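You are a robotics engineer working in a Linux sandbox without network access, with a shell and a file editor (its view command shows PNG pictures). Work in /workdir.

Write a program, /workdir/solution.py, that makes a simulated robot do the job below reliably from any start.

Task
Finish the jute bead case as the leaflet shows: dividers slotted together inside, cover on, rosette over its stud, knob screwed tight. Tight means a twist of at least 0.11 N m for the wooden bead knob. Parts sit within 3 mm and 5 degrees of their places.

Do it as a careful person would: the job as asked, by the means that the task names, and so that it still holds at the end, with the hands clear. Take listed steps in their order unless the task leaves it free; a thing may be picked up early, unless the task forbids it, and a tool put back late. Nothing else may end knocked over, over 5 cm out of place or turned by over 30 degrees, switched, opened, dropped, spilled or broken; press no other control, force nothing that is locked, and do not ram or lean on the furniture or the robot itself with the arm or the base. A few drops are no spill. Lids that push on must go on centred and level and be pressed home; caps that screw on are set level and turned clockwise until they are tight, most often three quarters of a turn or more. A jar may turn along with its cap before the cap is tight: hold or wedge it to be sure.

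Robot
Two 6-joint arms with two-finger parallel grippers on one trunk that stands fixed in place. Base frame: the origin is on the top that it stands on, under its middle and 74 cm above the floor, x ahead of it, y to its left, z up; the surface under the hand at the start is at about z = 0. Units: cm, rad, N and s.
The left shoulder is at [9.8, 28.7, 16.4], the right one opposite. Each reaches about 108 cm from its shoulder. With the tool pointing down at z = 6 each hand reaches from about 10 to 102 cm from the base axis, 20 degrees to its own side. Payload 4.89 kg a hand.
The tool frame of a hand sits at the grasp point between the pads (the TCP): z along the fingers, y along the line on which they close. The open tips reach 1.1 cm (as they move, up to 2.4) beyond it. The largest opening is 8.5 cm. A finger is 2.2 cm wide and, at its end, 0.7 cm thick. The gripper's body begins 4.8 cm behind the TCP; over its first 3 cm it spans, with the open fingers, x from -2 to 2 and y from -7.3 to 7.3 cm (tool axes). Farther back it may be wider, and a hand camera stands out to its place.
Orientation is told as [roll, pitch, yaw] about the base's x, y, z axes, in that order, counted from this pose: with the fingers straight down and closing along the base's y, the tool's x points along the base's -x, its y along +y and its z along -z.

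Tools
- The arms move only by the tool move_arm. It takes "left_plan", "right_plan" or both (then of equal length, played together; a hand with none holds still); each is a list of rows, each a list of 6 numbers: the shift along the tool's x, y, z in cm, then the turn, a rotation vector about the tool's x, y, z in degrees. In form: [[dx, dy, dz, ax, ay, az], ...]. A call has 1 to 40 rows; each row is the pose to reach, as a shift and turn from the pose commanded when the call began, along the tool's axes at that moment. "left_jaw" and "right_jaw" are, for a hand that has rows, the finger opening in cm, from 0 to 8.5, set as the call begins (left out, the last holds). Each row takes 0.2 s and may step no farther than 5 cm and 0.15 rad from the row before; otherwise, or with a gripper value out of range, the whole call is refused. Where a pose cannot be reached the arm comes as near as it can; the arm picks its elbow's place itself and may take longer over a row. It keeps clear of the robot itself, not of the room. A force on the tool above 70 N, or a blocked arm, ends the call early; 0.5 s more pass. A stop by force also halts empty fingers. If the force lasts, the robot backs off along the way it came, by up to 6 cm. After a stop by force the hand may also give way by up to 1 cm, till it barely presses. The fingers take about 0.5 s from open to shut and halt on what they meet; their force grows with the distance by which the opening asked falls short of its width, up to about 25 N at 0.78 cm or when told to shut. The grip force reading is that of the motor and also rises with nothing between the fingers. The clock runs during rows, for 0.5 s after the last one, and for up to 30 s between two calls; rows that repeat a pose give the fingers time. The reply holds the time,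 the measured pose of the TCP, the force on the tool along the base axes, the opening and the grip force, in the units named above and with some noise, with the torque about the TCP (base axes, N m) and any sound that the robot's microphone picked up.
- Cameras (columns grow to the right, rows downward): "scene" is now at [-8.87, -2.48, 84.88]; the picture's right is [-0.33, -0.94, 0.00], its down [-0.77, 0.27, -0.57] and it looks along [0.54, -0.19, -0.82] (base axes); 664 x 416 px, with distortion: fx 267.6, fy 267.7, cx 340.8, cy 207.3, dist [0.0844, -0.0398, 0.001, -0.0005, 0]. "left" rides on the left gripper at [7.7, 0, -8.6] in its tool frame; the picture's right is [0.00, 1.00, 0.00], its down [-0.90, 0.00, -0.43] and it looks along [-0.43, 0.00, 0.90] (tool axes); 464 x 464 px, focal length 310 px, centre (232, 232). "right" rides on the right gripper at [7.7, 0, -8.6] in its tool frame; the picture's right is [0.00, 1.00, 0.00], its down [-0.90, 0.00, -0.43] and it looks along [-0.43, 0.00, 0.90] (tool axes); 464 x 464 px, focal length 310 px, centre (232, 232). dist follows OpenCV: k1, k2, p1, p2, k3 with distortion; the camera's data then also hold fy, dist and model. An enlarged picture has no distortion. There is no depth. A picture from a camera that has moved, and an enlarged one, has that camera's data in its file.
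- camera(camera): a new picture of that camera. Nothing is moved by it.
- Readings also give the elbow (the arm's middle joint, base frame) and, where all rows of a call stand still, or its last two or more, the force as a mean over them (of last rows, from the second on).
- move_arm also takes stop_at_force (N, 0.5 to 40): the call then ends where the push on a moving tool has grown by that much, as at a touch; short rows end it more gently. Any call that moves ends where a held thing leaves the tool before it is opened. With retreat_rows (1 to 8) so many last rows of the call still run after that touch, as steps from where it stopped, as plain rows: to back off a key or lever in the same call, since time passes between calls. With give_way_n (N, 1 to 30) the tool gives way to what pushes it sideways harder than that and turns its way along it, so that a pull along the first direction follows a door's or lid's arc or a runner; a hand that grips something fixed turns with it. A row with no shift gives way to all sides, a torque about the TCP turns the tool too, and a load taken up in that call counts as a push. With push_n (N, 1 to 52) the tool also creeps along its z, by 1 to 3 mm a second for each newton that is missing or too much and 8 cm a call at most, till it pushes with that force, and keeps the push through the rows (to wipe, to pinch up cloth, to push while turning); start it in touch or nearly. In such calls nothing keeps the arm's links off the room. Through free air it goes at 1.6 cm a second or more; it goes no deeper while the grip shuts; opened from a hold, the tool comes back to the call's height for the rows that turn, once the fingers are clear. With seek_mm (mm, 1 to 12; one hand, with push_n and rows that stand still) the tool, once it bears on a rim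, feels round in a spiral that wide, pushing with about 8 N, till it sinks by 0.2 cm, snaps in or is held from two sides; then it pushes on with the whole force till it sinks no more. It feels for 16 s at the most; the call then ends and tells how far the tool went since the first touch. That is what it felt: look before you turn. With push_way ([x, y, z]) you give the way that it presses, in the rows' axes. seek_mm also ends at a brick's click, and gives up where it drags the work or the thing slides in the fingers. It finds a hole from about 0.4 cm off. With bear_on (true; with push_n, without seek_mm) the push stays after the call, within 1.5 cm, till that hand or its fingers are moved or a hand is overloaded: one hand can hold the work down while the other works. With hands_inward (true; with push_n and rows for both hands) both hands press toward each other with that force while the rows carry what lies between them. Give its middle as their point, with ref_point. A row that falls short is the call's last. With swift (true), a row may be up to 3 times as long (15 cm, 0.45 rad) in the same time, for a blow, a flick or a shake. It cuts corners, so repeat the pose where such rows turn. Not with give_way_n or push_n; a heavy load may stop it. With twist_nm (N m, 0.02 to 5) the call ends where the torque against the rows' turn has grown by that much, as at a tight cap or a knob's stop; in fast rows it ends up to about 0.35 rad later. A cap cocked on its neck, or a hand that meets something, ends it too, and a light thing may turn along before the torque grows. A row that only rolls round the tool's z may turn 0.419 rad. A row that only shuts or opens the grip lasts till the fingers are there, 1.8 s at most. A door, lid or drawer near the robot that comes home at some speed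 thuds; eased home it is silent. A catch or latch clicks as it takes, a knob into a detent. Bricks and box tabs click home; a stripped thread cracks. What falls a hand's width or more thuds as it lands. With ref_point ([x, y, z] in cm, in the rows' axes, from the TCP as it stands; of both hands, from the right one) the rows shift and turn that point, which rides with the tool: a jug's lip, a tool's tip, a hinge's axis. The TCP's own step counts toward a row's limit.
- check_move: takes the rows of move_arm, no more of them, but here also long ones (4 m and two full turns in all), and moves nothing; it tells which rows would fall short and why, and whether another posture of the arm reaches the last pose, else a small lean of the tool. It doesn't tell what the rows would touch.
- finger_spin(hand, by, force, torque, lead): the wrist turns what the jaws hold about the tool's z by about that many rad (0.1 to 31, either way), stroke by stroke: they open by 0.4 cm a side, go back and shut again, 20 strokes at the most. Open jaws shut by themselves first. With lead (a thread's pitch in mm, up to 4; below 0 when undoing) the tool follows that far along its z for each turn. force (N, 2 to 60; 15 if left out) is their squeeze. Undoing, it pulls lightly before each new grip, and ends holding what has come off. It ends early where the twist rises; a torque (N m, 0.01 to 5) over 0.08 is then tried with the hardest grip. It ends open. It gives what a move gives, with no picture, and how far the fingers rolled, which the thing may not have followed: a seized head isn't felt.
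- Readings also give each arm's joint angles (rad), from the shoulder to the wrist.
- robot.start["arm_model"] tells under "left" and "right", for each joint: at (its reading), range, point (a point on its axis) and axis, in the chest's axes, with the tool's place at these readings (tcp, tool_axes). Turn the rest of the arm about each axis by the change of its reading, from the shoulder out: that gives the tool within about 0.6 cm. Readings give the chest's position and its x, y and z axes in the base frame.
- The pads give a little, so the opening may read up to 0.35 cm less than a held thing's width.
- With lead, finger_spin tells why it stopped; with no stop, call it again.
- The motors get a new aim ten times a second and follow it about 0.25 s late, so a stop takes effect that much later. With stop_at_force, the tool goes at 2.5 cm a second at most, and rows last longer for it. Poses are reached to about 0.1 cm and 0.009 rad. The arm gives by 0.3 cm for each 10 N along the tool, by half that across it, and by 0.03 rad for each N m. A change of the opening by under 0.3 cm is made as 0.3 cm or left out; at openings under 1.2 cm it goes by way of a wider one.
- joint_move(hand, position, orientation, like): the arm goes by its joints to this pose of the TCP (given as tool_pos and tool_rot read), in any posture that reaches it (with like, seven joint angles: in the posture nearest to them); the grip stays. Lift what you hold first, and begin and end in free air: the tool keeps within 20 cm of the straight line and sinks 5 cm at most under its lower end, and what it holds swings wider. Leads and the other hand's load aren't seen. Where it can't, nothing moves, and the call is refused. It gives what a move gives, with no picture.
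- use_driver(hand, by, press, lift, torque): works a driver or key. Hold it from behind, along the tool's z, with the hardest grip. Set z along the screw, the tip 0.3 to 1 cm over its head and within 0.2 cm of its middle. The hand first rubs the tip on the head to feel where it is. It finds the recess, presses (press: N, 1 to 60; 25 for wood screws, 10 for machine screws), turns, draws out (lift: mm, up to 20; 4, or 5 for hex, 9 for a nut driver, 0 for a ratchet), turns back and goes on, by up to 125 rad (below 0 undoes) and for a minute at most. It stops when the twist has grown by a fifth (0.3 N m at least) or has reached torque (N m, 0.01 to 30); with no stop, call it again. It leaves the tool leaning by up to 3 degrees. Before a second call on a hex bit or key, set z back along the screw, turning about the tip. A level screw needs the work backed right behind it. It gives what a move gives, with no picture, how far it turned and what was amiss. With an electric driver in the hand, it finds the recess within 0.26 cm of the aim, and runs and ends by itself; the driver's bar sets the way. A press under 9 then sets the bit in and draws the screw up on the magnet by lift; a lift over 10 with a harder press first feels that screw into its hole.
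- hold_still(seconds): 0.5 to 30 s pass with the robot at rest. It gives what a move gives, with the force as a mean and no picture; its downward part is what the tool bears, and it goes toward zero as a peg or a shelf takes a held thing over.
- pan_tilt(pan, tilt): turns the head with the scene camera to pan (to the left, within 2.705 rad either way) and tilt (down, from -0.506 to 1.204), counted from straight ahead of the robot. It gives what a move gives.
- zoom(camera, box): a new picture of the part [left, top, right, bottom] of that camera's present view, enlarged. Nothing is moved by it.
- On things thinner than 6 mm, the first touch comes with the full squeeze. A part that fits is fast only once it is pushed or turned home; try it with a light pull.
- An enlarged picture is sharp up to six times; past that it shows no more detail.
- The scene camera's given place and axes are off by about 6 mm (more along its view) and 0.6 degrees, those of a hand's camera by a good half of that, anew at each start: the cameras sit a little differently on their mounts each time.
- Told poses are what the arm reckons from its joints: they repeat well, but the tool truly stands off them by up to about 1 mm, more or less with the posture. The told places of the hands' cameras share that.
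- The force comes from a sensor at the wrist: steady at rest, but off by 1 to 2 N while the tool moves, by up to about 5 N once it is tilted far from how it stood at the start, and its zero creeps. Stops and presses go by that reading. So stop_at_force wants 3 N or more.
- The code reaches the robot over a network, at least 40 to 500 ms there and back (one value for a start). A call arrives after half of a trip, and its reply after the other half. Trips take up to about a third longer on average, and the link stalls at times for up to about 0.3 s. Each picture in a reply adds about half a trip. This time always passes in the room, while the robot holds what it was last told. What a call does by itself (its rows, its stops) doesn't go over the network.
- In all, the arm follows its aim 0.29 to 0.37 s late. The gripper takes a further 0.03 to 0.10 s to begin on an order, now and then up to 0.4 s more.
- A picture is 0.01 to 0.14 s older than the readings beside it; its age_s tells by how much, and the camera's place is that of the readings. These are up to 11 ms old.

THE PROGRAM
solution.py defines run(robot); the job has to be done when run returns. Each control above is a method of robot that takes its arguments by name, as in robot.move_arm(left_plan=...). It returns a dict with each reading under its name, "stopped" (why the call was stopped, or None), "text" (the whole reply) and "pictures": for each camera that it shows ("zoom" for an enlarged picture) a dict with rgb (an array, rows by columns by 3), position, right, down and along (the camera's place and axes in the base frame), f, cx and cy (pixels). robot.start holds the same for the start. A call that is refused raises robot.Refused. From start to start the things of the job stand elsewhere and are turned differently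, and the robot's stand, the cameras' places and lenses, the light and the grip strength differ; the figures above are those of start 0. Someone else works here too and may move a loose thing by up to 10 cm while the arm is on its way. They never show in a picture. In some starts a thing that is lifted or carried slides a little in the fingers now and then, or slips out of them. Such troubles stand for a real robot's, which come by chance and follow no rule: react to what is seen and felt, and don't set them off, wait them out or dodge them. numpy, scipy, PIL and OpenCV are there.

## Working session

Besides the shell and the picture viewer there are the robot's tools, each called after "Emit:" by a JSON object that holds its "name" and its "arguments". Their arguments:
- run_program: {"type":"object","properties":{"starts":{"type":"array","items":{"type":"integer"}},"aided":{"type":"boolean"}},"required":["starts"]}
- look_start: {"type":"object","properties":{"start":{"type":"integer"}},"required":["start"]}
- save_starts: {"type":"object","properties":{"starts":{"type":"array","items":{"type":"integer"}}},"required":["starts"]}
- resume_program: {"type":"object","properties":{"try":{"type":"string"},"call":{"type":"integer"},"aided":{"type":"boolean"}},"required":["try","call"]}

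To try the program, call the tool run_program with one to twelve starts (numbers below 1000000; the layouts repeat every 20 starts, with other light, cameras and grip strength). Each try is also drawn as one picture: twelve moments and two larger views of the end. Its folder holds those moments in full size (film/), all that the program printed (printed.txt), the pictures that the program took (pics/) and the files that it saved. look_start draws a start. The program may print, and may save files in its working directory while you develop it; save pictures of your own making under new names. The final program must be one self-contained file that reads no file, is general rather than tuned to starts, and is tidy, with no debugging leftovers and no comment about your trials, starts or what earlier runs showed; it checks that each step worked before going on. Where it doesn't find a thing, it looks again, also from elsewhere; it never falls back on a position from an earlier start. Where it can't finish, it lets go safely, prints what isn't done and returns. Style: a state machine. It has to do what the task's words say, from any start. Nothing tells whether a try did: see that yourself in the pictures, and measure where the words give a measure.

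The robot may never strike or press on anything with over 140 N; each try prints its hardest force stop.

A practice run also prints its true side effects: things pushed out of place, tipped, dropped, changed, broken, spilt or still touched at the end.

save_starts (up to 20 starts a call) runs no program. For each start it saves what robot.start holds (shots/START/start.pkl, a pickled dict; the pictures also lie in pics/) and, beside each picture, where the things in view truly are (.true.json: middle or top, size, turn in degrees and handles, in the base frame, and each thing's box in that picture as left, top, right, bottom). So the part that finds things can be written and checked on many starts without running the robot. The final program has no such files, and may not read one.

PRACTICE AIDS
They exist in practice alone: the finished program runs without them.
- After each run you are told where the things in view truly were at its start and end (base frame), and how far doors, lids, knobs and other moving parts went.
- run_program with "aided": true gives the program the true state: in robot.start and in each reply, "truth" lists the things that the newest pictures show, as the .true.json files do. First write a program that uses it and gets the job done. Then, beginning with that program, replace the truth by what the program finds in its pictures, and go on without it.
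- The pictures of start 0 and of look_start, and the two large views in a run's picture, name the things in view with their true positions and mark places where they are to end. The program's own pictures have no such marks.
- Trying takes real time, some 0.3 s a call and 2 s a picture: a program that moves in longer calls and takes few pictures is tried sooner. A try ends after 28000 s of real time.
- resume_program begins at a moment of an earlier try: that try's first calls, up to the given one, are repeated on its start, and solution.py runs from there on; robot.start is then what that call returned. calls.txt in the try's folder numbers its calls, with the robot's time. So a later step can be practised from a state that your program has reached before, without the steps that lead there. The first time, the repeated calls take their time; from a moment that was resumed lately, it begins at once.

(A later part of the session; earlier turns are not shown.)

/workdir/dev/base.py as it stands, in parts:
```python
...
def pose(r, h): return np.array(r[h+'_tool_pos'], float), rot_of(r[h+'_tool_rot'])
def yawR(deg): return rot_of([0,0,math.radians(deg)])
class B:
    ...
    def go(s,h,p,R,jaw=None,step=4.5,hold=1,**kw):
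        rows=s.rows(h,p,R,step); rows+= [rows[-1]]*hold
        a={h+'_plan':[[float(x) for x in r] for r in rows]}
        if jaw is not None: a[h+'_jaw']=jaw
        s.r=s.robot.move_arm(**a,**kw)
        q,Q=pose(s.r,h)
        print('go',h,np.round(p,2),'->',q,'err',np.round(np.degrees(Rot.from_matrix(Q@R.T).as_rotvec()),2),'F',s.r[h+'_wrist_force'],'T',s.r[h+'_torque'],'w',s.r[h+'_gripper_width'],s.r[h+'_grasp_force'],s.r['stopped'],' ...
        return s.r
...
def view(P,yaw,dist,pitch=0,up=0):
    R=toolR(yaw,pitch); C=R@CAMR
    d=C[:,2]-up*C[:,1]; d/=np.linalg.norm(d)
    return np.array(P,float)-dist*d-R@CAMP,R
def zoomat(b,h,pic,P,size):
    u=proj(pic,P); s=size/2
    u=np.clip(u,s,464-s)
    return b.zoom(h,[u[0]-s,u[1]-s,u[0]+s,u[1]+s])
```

View /workdir/pics/a.png

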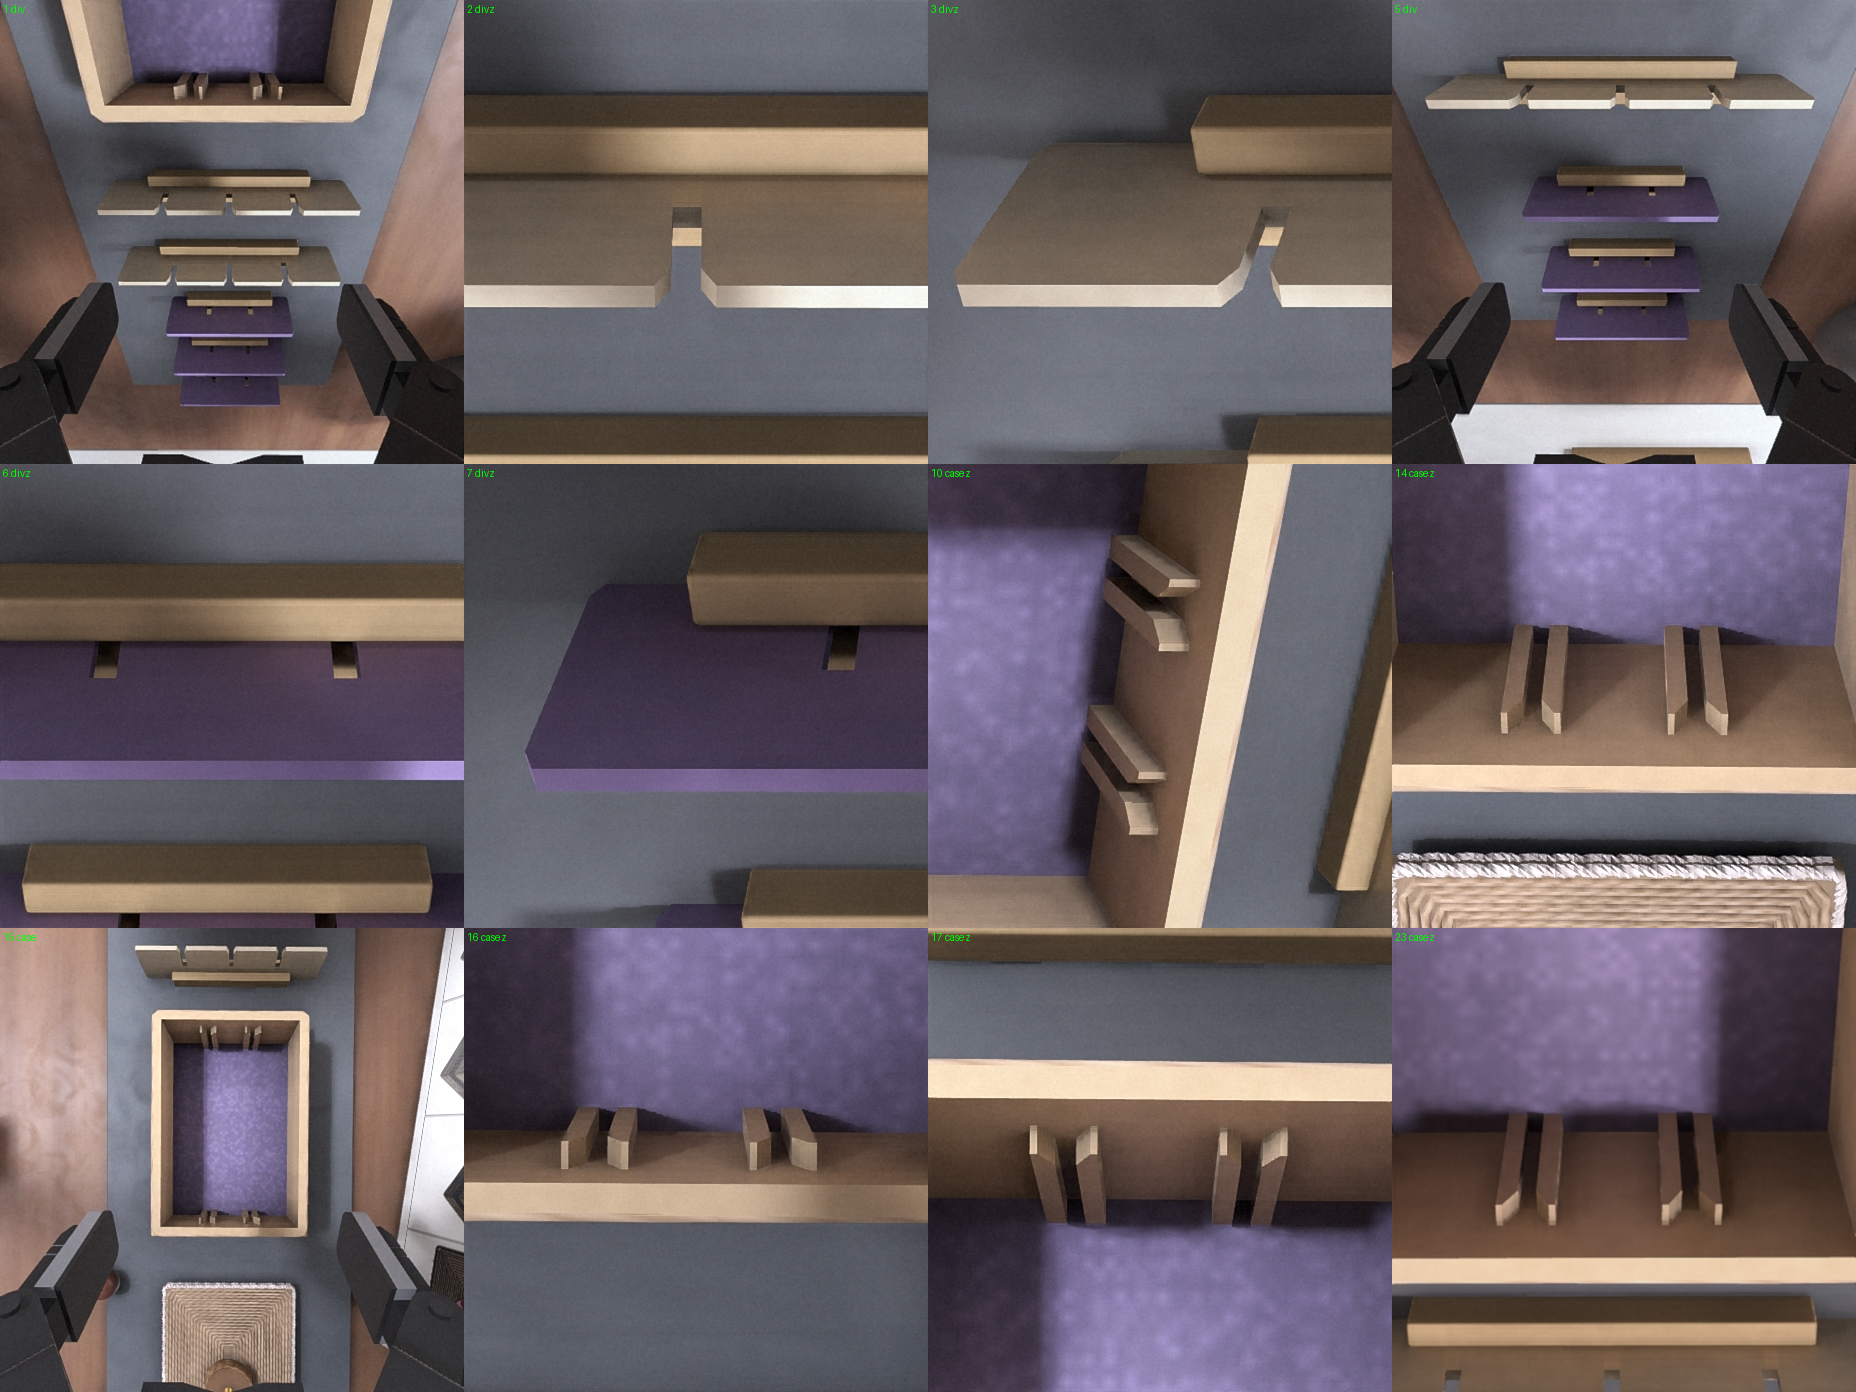

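View /workdir/pics/b.png

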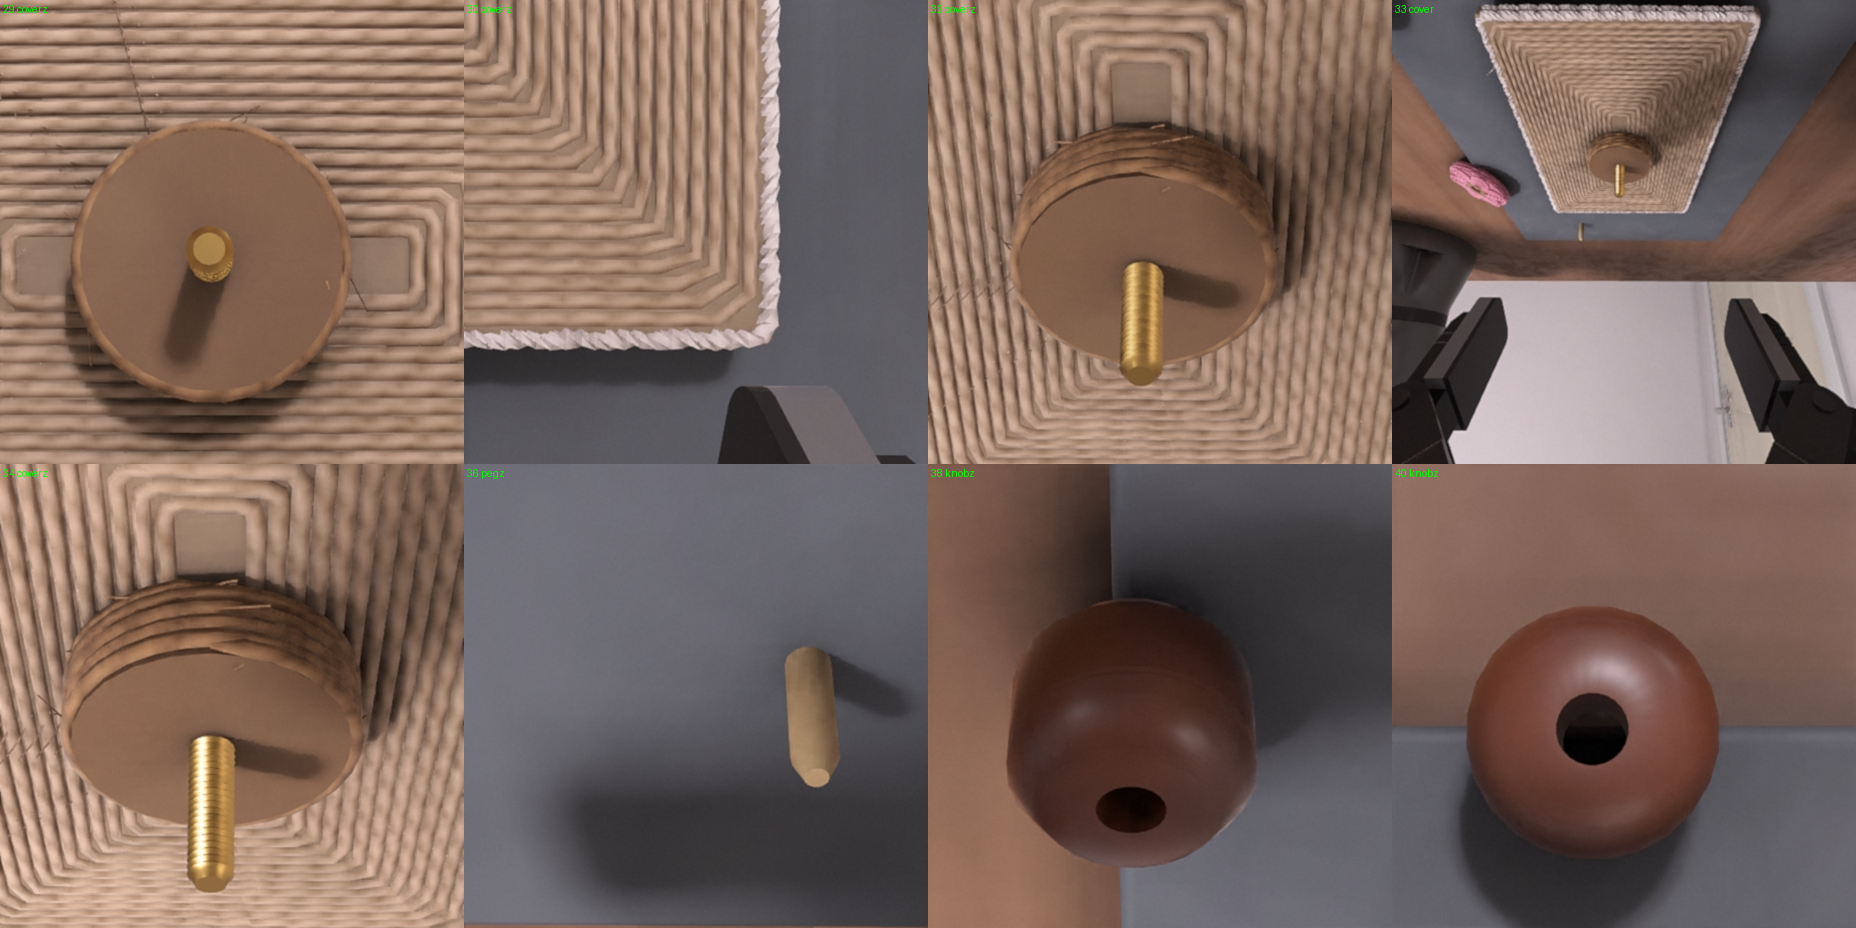

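```bash
cd /workdir; cat > dev/geo.py <<'EOF'
import numpy as np, cv2, pickle, math, sys
from scipy.spatial.transform import Rotation as Rot
from scipy.optimize import least_squares
np.set_printoptions(precision=3,suppress=True,linewidth=200)
def T(p=(0,0,0),rv=(0,0,0)):
    M=np.eye(4); M[:3,:3]=Rot.from_rotvec(rv).as_matrix(); M[:3,3]=p; return M
def T6(x): return T(x[:3],x[3:6])
def told(pic):
    M=np.eye(4); R=np.stack([pic['right'],pic['down'],pic['along']],1); u,_,v=np.linalg.svd(R); M[:3,:3]=u@v; M[:3,3]=pic['position']; return M
def ap(M,P): return np.asarray(P,float)@M[:3,:3].T+M[:3,3]
def proj(pic,C,P):
    q=(np.asarray(P,float)-C[:3,3])@C[:3,:3]
    return q[...,:2]/q[...,2:]*pic['f']+[pic['cx']-.5,pic['cy']-.5]
def ray(pic,C,uv):
    d=np.array([(uv[0]+.5-pic['cx'])/pic['f'],(uv[1]+.5-pic['cy'])/pic['f'],1.0]); return C[:3,:3]@d
def hit(pic,C,uv,axis,val):
    d=ray(pic,C,uv); return C[:3,3]+d*(val-C[axis,3])/d[axis]
def seg(a,b,step=0.4):
    a=np.array(a,float);b=np.array(b,float);L=np.linalg.norm(b-a);n=max(2,int(L/step))
    t=(np.arange(n)+.5)/n
    return np.hstack([a+np.outer(t,b-a),np.tile((b-a)/L,(n,1))])
def rect(l,w,z,m=0.6,n=(30,20)):
    out=[]
    for s in (1,-1):
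        t=np.linspace(-1,1,n[0]); out.append(np.stack([t*(l/2-m),t*0+s*w/2,t*0+z,t*0+1,t*0,t*0],1))
        t=np.linspace(-1,1,n[1]); out.append(np.stack([t*0+s*l/2,t*(w/2-m),t*0+z,t*0,t*0+1,t*0],1))
    return np.vstack(out)
def search(pic,uv,nrm,rng):
    img=pic.setdefault('_f',cv2.GaussianBlur(pic['rgb'].astype(np.float32),(0,0),0.7))
    s=np.arange(-rng-1,rng+1.01,0.5); tan=nrm[:,::-1]*[1,-1]
    prof=0
    for k in (-1.5,0,1.5):
        g=(uv[:,None]+nrm[:,None]*s[None,:,None]+tan[:,None]*k).astype(np.float32)
        prof=prof+cv2.remap(img,g[...,0],g[...,1],cv2.INTER_LINEAR,borderMode=cv2.BORDER_REPLICATE)/3
    gr=np.linalg.norm(prof[:,2:]-prof[:,:-2],axis=2); s=s[1:-1]
    i=np.argmax((gr*np.exp(-0.5*(s/rng/1.2)**2))[:,1:-1],1)+1; r=np.arange(len(uv))
    a,b,c=gr[r,i-1],gr[r,i],gr[r,i+1]
    off=s[i]+0.5*np.clip(0.5*(a-c)/np.minimum(a-2*b+c,-1e-6),-1,1)
    h,w=img.shape[:2]
    ok=(b>4)&(uv[:,0]>3)&(uv[:,0]<w-4)&(uv[:,1]>3)&(uv[:,1]<h-4)
    return off,ok
def fit(build,x0,rngs,prior=None,verbose=True):
    x=np.array(x0,float)
    for rng in rngs:
        cor=[]
        for pic,C,M,S in build(x):
            P=ap(M,S[:,:3]); uv=proj(pic,C,P); t=proj(pic,C,P+0.01*S[:,3:]@M[:3,:3].T)-uv
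            t/=np.linalg.norm(t,axis=1,keepdims=True); n=t[:,::-1]*[1,-1]
            z=pic['f']/309.5
            off,ok=search(pic,uv,n,max(2,rng*z))
            cor.append((uv+n*off[:,None],n,ok,z))
        def res(x):
            out=[(((proj(pic,C,ap(M,S[:,:3]))-q)*n).sum(1)/z)[ok] for (pic,C,M,S),(q,n,ok,z) in zip(build(x),cor)]
            return out
        f=lambda x: np.concatenate(res(x)+([prior(x)] if prior else []))
        x=least_squares(f,x,loss='cauchy',f_scale=max(0.3,rng/5),max_nfev=8,x_scale='jac').x
    if verbose: print('med res',[round(float(np.median(abs(r))),2) for r in res(x)])
    return x
def draw(pic,C,M,S,scale=1,col=(0,255,0),im=None):
    im=cv2.resize(pic['rgb'],None,fx=scale,fy=scale,interpolation=cv2.INTER_CUBIC) if im is None else im
    for u,v in (proj(pic,C,ap(M,S[:,:3]))+.5)*scale-.5:
        if abs(u)<1e4 and abs(v)<1e4: cv2.circle(im,(int(u*16),int(v*16)),14,col,-1,cv2.LINE_AA,4)
    return im
def save(ims,out,cols=4):
    h=max(i.shape[0] for i in ims); w=max(i.shape[1] for i in ims)
    S=np.zeros((h*((len(ims)+cols-1)//cols),w*min(cols,len(ims)),3),np.uint8)
    for k,i in enumerate(ims): S[(k//cols)*h:(k//cols)*h+i.shape[0],(k%cols)*w:(k%cols)*w+i.shape[1]]=i
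    cv2.imwrite(out,S[...,::-1])
EOF
cat > dev/g1.py <<'EOF'
from geo import *
log=pickle.load(open('runs/004_start1/geo1.pkl','rb'))
res={}
for hand,idx in (('left',[8,9,12,13,15]),('right',[21,22,24,25])):
    # first per view
    per=[]
    for i in idx:
        pic=log[i][3]
        S=np.vstack([rect(16.4,11.4,0),rect(15,10,0)])
        best=None
        # coarse shift search
        M0=T([32.5,.5,6.1],[0,0,np.pi/2]); C=told(pic)
        g=cv2.GaussianBlur(pic['rgb'].astype(np.float32).mean(2),(0,0),1.2); gm=np.hypot(cv2.Sobel(g,-1,1,0),cv2.Sobel(g,-1,0,1))
        for dx in np.arange(-1,1.01,.1):
            for dy in np.arange(-1,1.01,.1):
                for dz in np.arange(-1,1.01,.25):
                    uv=np.clip(proj(pic,C,ap(M0,S[:,:3])+[dx,dy,dz]).round().astype(int),0,463); sc=np.sqrt(gm[uv[:,1],uv[:,0]]).sum()
                    if best is None or sc>best[0]: best=(sc,dx,dy,dz)
        x=fit(lambda x:[(pic,C,T(x[:3])@M0@T(rv=x[3:]),S)],list(best[1:])+[0,0,0],[4,3,2],verbose=False)
        print(hand,i,x[:3],np.degrees(x[3:])); per.append((C,T(x[:3])@M0@T(rv=x[3:])))
    def r0(x): return np.concatenate([(C@T6(x)@np.linalg.inv(C)@M)[:3,3]-[32.5,.5,6.1] for C,M in per]+[x[3:]*10])
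    m=least_squares(r0,np.zeros(6)).x
    def build(x):
        S=np.vstack([rect(x[12],x[13],0),rect(x[14],x[15],0)])
        return [(log[i][3],told(log[i][3])@T6(x[:6]),T(x[6:9])@M0@T(rv=x[9:12]),S) for i in idx]
    x=fit(build,list(m)+[0]*6+[16.4,11.4,15,10],[4,3,2,2])
    print(hand,'mount',x[:3],np.degrees(x[3:6]),'case',x[6:9],np.degrees(x[9:12]),x[12:])
    def build(x):
        S=np.vstack([rect(16.4,11.4,0),rect(15,10,0)])
        return [(log[i][3],told(log[i][3])@T6(x[:6]),T(x[6:9])@M0@T(rv=x[9:12]),S) for i in idx]
    x=fit(build,x[:12],[3,2,2])
    print(hand,'mount',x[:3],np.degrees(x[3:6]),'case',x[6:9],np.degrees(x[9:12]),x[12:])
    res[hand]=x
pickle.dump(res,open('dev/mount1.pkl','wb'))
EOF
PYTHONPATH=dev python3 dev/g1.py
```

```text
Traceback (most recent call last):
  File "/workdir/dev/g1.py", line 1, in <module>
    from geo import *
  File "/workdir/dev/geo.py", line 1, in <module>
    import numpy as np, cv2, pickle, math, sys
ModuleNotFoundError: No module named 'cv2'
```

```bash
cd /workdir; echo $PYTHONPATH; python3 dev/g1.py
```

```text
left 8 [ 0.147 -0.155  0.155] [-0.094 -0.045 -0.304]
left 9 [-0.147 -0.124  0.138] [ 0.177 -0.226 -0.243]
left 12 [-0.073 -0.091  0.194] [-0.304  0.093 -0.331]
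left 13 [-0.122  0.203  0.153] [-0.059 -0.015 -0.298]
left 15 [-0.077  0.117  0.198] [-0.068  0.04  -0.351]
med res [0.11, 0.12, 0.14, 0.25, 0.23]
left mount [0.206 0.108 0.123] [ 0.02  -0.244  0.445] case [0.028 0.024 0.   ] [ 0.159 -0.015 -0.791] [16.432 11.422 15.094 10.065]
med res [0.15, 0.34, 0.22, 0.26, 0.31]
left mount [0.19  0.106 0.224] [ 0.039 -0.2    0.359] case [ 0.029  0.024 -0.018] [ 0.13  -0.032 -0.677] []
right 21 [ 0.255 -0.284  0.448] [ 0.223 -0.255 -0.216]
right 22 [0.299 0.253 0.454] [ 0.26   0.098 -0.218]
right 24 [-0.267 -0.235  0.461] [-0.154  0.06  -0.212]
right 25 [ 0.436 -0.284  0.312] [-0.06  -0.159 -0.287]
med res [0.13, 0.12, 0.12, 0.1]
right mount [ 0.337 -0.419  0.333] [ 0.02  -0.122 -0.315] case [ 0.018  0.007 -0.023] [0.174 0.069 0.021] [16.373 11.386 15.011 10.007]
med res [0.2, 0.13, 0.14, 0.15]
right mount [ 0.344 -0.418  0.333] [ 0.023 -0.142 -0.25 ] case [ 0.016  0.011 -0.031] [ 0.147  0.102 -0.046] []
```

```bash
cd /workdir; cat > dev/g2.py <<'EOF'
from geo import *
log=pickle.load(open('runs/004_start1/geo1.pkl','rb')); mt=pickle.load(open('dev/mount1.pkl','rb'))
def cam(i): return log[i][3], told(log[i][3])@T6(mt[log[i][1]][:6])
def H(i,uv,ax,val,o=(0,0,0)): return hit(*cam(i),uv,ax,val)-o
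def tri(*obs):
    A=np.zeros((3,3));b=np.zeros(3)
    for i,uv in obs:
        pic,C=cam(i); d=ray(pic,C,uv); d/=np.linalg.norm(d); Q=np.eye(3)-np.outer(d,d); A+=Q;b+=Q@C[:3,3]
    return np.linalg.solve(A,b)
o=(32.5,.5,0)
print('floor',H(14,(232,181),1,-7,o),H(16,(232,204),1,-7,o),H(17,(232,271),1,8,o))
fz=H(14,(232,181),1,-7)[2]
for u in (123,141,158,176,272,289,307,325): print('rib foot',H(14,(u,162),2,fz,o))
for u in (109,115,163,169,275,281,329,336): print('rib top',H(14,(u,269),1,-7,o))
print('chamfer start',H(14,(128,240),1,-6.4,o))
print('long');o=(32.5,14,0)
for uv in [(208,207),(237,207),(207,272),(192,285),(237,272),(252,285)]: print(uv,H(2,uv,1,13.85,o))
for uv in [(29,275),(34,285),(108,151),(126,143),(333,207),(362,207),(291,285),(350,285)]: print(uv,H(3,uv,1,13.85,o))
print('top far',H(2,(100,307),2,H(2,(100,285),1,13.85)[2],o))
print('rack',H(2,(232,95),2,.9,o),H(2,(232,127),1,H(2,(232,95),2,.9)[1],o), H(2,(232,174),2,H(2,(232,127),1,H(2,(232,95),2,.9)[1])[2],o),H(3,(278,96),2,.9,o))
print('short');o=(32.5,25,0)
for uv in [(93,214),(116,214),(335,214),(358,214),(232,297)]: print(uv,H(6,uv,1,24.85,o))
for uv in [(62,287),(69,305),(127,132),(145,120)]: print(uv,H(7,uv,1,24.85,o))
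print('rack',H(7,(238,68),2,.9,o))
print('cover');o=(32.5,-21,0)
print('stud top',tri((29,(209,248)),(32,(213,374)),(34,(211,418)))-o)
print('stud base',tri((29,(210,260)),(32,(215,272)),(34,(212,282)))-o)
print('plate', tri((29,(409,236)),(32,(242,63)),(34,(246,48)))-o, tri((29,(409,292)),(32,(184,63)),(34,(175,48)))-o)
for z in (3.1,): print('boss',H(29,(72,260),2,z,o),H(29,(352,260),2,z,o),H(29,(82,260),2,z,o),H(29,(341,260),2,z,o))
print('stud',H(29,(186,250),2,5.3,o),H(29,(232,250),2,5.3,o),H(29,(194,250),2,5.5,o),H(29,(225,250),2,5.5,o))
print('corner',H(30,(315,200),2,1.9,o),H(30,(300,200),2,1.9,o),H(30,(100,348),2,1.9,o),H(30,(100,331),2,1.9,o))
print('peg',H(36,(345,200),2,.9),H(36,(353,313),2,2.7))
print('knob',H(40,(75,268),2,2.1),H(40,(327,268),2,2.1),H(40,(164,265),2,2.9),H(40,(236,265),2,2.9))
EOF
python3 dev/g2.py
```

```text
floor [ 0.112 -7.5    1.455] [ 0.085 -7.5    1.48 ] [0.155 7.5   1.525]
rib foot [-2.37  -6.986  1.455]
rib foot [-1.96  -6.988  1.455]
rib foot [-1.572 -6.99   1.455]
rib foot [-1.162 -6.993  1.455]
rib foot [ 1.027 -7.004  1.455]
rib foot [ 1.414 -7.006  1.455]
rib foot [ 1.824 -7.008  1.455]
rib foot [ 2.234 -7.01   1.455]
rib top [-2.404 -7.5    4.968]
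rib top [-2.281 -7.5    4.968]
rib top [-1.295 -7.5    4.975]
rib top [-1.171 -7.5    4.976]
rib top [ 1.003 -7.5    4.991]
rib top [ 1.126 -7.5    4.992]
rib top [ 2.109 -7.5    4.999]
rib top [ 2.253 -7.5    5.   ]
chamfer start [-2.001 -6.9    4.811]
long
(208, 207) [ 0.166 -0.15   2.834]
(237, 207) [-0.211 -0.15   2.842]
(207, 272) [ 0.153 -0.15   4.468]
(192, 285) [ 0.327 -0.15   4.764]
(237, 272) [-0.209 -0.15   4.475]
(252, 285) [-0.387 -0.15   4.778]
(29, 275) [ 7.393 -0.15   4.392]
(34, 285) [ 7.25  -0.15   4.626]
(108, 151) [ 7.47  -0.15   1.032]
(126, 143) [ 7.291 -0.15   0.783]
(333, 207) [ 3.993 -0.15   2.748]
(362, 207) [ 3.612 -0.15   2.756]
(291, 285) [ 4.144 -0.15   4.688]
(350, 285) [ 3.435 -0.15   4.702]
top far [1.446 0.16  4.743]
rack [-0.152 -0.844  0.9  ] [-0.153 -0.844  1.916] [-0.144 -0.152  1.916] [ 4.984 -0.892  0.9  ]
short
(93, 214) [ 1.8   -0.15   2.908]
(116, 214) [ 1.48  -0.15   2.915]
(335, 214) [-1.55  -0.15   2.978]
(358, 214) [-1.867 -0.15   2.984]
(232, 297) [-0.126 -0.15   4.827]
(62, 287) [ 4.905 -0.15   4.413]
(69, 305) [ 4.752 -0.15   4.733]
(127, 132) [ 4.888 -0.15   1.199]
(145, 120) [ 4.721 -0.15   0.912]
rack [ 3.445 -0.856  0.9  ]
cover
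stud top [0.012 0.012 5.488]
stud base [ 0.012 -0.     3.375]
plate [0.146 2.977 2.345] [-0.128  2.948  2.245]
boss [-0.002 -1.986  3.1  ] [0.003 2.023 3.1  ] [-0.002 -1.843  3.1  ] [0.003 1.865 3.1  ]
stud [ 0.027 -0.285  5.3  ] [0.028 0.303 5.3  ] [ 0.043 -0.177  5.5  ] [0.043 0.215 5.5  ]
corner [3.513 8.305 1.9  ] [3.513 8.079 1.9  ] [5.76  5.058 1.9  ] [5.501 5.057 1.9  ]
peg [ 28.545 -34.029   0.9  ] [ 28.536 -34.039   2.7  ]
knob [ 21.69 -14.1    2.1 ] [ 21.692 -11.655   2.1  ] [ 21.722 -13.206   2.9  ] [ 21.723 -12.544   2.9  ]
```

```bash
cd /workdir; cat > dev/ex3.py <<'EOF'
def run(robot):
    b=B(robot); log=[]
    def tr(name=None):
        t=b.r.get('truth') or []
        print('   truth',[(x['name'][:9],x['centre'],x['yaw'],x['tilt']) for x in t if name is None or name in x['name']])
    def pic(h,tag,zs=()):
        r=robot.camera(camera=h); b.r['truth']=r.get('truth'); p=r['pictures'][h]; log.append((tag,h,dict(b.r),p))
        for Q,s in zs: log.append((tag+'z',h,dict(b.r),zoomat(b,h,p,Q,s)))
    b.go('right',[40,-30,25],yawR(0))
    b.go('left',[32.5,14,20],yawR(0),jaw=2.0)
    jobs=[((32.5,14),(34.2,.5),90),((32.5,19.5),(30.8,.5),90),((32.5,25),(32.5,-3.3),0),((32.5,30.5),(32.5,.5),0),((32.5,36),(32.5,4.3),0)]
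    for k,(s,d,yaw) in enumerate(jobs):
        b.go('left',[*s,9],yawR(0),jaw=2.0)
        if k==0:
            for i in range(3): b.go('left',[*s,9],yawR(0))
        b.go('left',[*s,5.5],yawR(0),step=2)
        b.go('left',[*s,5.5],yawR(0),jaw=0,hold=3)
        b.go('left',[*s,11.5],yawR(0),step=2)
        pic('left','held'); tr('card')
        b.go('left',[*d,11.5],yawR(yaw))
        b.go('left',[*d,11.0],yawR(yaw))
        pic('left','above'); tr('card')
        b.go('left',[*d,5.6],yawR(yaw),step=0.4,stop_at_force=6)
        print(b.r['text'][-400:])
        pic('left','in'); tr('card')
        p,R=pose(b.r,'left')
        b.go('left',p,R,jaw=1.6,hold=2)
        b.go('left',[*d,12],yawR(yaw))
        pic('left','done'); tr('card')
    b.go('left',[35,30,20],yawR(0),jaw=8.5)
    h='right'
    b.go(h,[32.5,-21,10],yawR(0),jaw=6)
    b.go(h,[32.5,-21,4.6],yawR(0),step=2)
    b.go(h,[32.5,-21,4.6],yawR(0),jaw=0,hold=3)
    pic(h,'cover')
    b.go(h,[32.5,-21,11.5],yawR(0),step=2)
    pic(h,'cover'); tr('cover')
    b.go(h,[32.5,.5,11.5],yawR(0))
    b.go(h,[32.5,.5,10.5],yawR(0))
    pic(h,'cover'); tr('cover')
    p,R=view([32.5,8,7],-90,17,-55,0.1); print(p)
    b.go('left',p+[0,5,5],R); b.go('left',p+[0,3,1],R); pic('left','under',[([32.5,8,7],120)])
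    b.go('left',[35,30,20],yawR(0))
    b.go(h,[32.5,.5,8.4],yawR(0),step=0.3,stop_at_force=10)
    print(b.r['text'][-400:])
    pic(h,'cover'); tr('cover')
    p,R=pose(b.r,h)
    b.go(h,p,R,jaw=6,hold=2)
    b.go(h,[32.5,.5,16],yawR(0)); pic(h,'cover'); tr()
    pickle.dump(log,open('log.pkl','wb'))
EOF
cat dev/base.py dev/ex3.py > solution.py
```

```text
(no output)
```

Emit:
{"name": "run_program", "arguments": {"starts": [1], "aided": true}}

```text
start 1: the program ran to its end; ended at 133 s after 90 calls; force stops 0; side effects: none; picture: runs/005_start1/film.png
truly, at the start (base frame, cm): long card divider middle [32.5, 14.0, 2.8], turned 0.0 degrees; long card divider middle [32.5, 19.5, 2.8], turned 0.0 degrees; short card divider middle [32.5, 25.0, 2.8], turned 0.0 degrees; short card divider middle [32.5, 30.5, 2.8], turned 0.0 degrees; short card divider middle [32.5, 36.0, 2.8], turned 0.0 degrees; bead case cover middle [32.5, -21.0, 3.2], turned -90.0 degrees; pierced rosette middle [21.3, -26.3, 1.3], turned -94.0 degrees; wooden bead knob middle [21.7, -12.9, 1.9], turned 97.0 degrees; bead case leaflet middle [58.9, 0.6, 13.3], turned -98.0 degrees; jute bead case middle [32.5, 0.5, 3.5], turned -90.0 degrees; project board middle [32.5, 0.5, 1.4], turned -90.0 degrees
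truly, at the end (base frame, cm): long card divider middle [34.2, 0.5, 3.3], turned 90.0 degrees; long card divider middle [30.8, 0.5, 3.3], turned 90.0 degrees; short card divider middle [32.5, 0.5, 3.3], turned 0.0 degrees; short card divider middle [32.5, 4.2, 3.3], turned 0.0 degrees; bead case cover middle [32.5, 0.5, 7.7], turned -90.0 degrees; pierced rosette middle [21.3, -26.3, 1.3], turned -94.0 degrees; wooden bead knob middle [21.7, -12.9, 1.9], turned 97.0 degrees; jute bead case middle [32.5, 0.5, 3.5], turned -90.0 degrees; project board middle [32.5, 0.5, 1.4], turned -90.0 degrees; bead case leaflet middle [58.9, 0.6, 13.3], turned -98.0 degrees
o right [ 32.5 -21.   11.5] -> [ 32.48 -21.01  11.32] err [-0.   -0.11 -0.29] F [0.0, 0.8, -0.6] T [-0.11, 0.0, -0.01] w 3.0 19.7 None t 114.1 []
   truth [('bead case', [32.5, -21.0, 9.7], -90.0, 0)]
go right [32.5  0.5 11.5] -> [32.35  0.53 11.47] err [0.11 0.34 0.34] F [0.2, 0.6, -0.5] T [-0.09, 0.01, 0.01] w 3.0 19.5 None t 116.4 []
go right [32.5  0.5 10.5] -> [32.56  0.44 10.51] err [ 0.11 -0.11  0.29] F [0.4, 1.4, 0.0] T [-0.21, 0.05, 0.02] w 3.0 19.5 None t 117.6 []
   truth [('bead case', [32.6, 0.4, 8.9], -90.0, 0)]
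[32.5        12.83261589 12.8185624 ]
go left [32.5  17.83 17.82] -> [32.49 17.84 17.86] err [-0.   -0.16  0.05] F [0.2, -1.2, -1.9] T [-0.04, -0.06, -0.01] w 8.53 0.1 None t 121.4 []
go left [32.5  15.83 13.82] -> [32.51 15.84 13.78] err [-0.01  0.46 -0.04] F [0.2, -1.5, -2.3] T [-0.08, -0.04, 0.0] w 8.53 0.1 None t 122.8 []
go left [35 30 20] -> [35.   29.98 20.07] err [-0.   -0.23 -0.11] F [-0.2, 0.7, -0.4] T [-0.1, -0.04, 0.0] w 8.53 0.0 None t 126.9 []
go right [32.5  0.5  8.4] -> [32.51  0.45  9.29] err [-0.11 -0.23 -0.17] F [0.5, 0.1, 1.5] T [-0.03, 0.05, 0.01] w 3.0 20.1 stopped in row 8 (right hand): the force on the tool changed by as much as was asked; the commanded pose now lies on the row's line, as far along as the tool got t 129.1 []
73, 0.745]
right_elbow: [11.29, -36.2, 58.2]
right joints allow a turn about the tool's z of: [2.269, -3.665]
chest position: [0.0, -0.0, 16.41]
chest axes: [[1.0, 0.0, 0.0], [0.0, 1.0, 0.0], [0.0, 0.0, 1.0]]
head pan, tilt: [0.07, 1.127]
stopped in row 8 (right hand): the force on the tool changed by as much as was asked; the commanded pose now lies on the row's line, as far along as the tool got
   truth [('bead case', [32.5, 0.4, 7.7], -90.0, 0)]
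go right [32.51  0.45  9.29] -> [32.51  0.45  9.29] err [0. 0. 0.] F [0.3, 0.1, 0.7] T [-0.02, 0.04, 0.02] w 6.0 0.1 None t 131.0 []
go right [32.5  0.5 16. ] -> [32.51  0.55 15.99] err [ 0.    0.29 -0.17] F [0.0, 0.6, 0.3] T [-0.08, -0.01, -0.01] w 6.0 0.0 None t 132.4 []
   truth [('long card', [34.2, 0.5, 3.3], 90.0, 0), ('long card', [30.8, 0.5, 3.3], 90.0, 0), ('short car', [32.5, -3.3, 3.3], 0.0, 0), ('short car', [32.5, 0.5, 3.3], 0.0, 0), ('short car', [32.5, 4.2, 3.3], 0.0, 0), ('bead case', [32.5, 0.5, 7.7], -90.0, 0), ('pierced r', [21.3, -26.3, 1.3], -94.0, 22), ('wooden be', [21.7, -12.9, 1.9], 97.0, 0), ('jute bead', [32.5, 0.5, 3.5], -90.0, 0), ('project b', [32.5, 0.5, 1.4], -90.0, 0), ('bead case', [58.9, 0.6, 13.3], -98.0, 0)]
```

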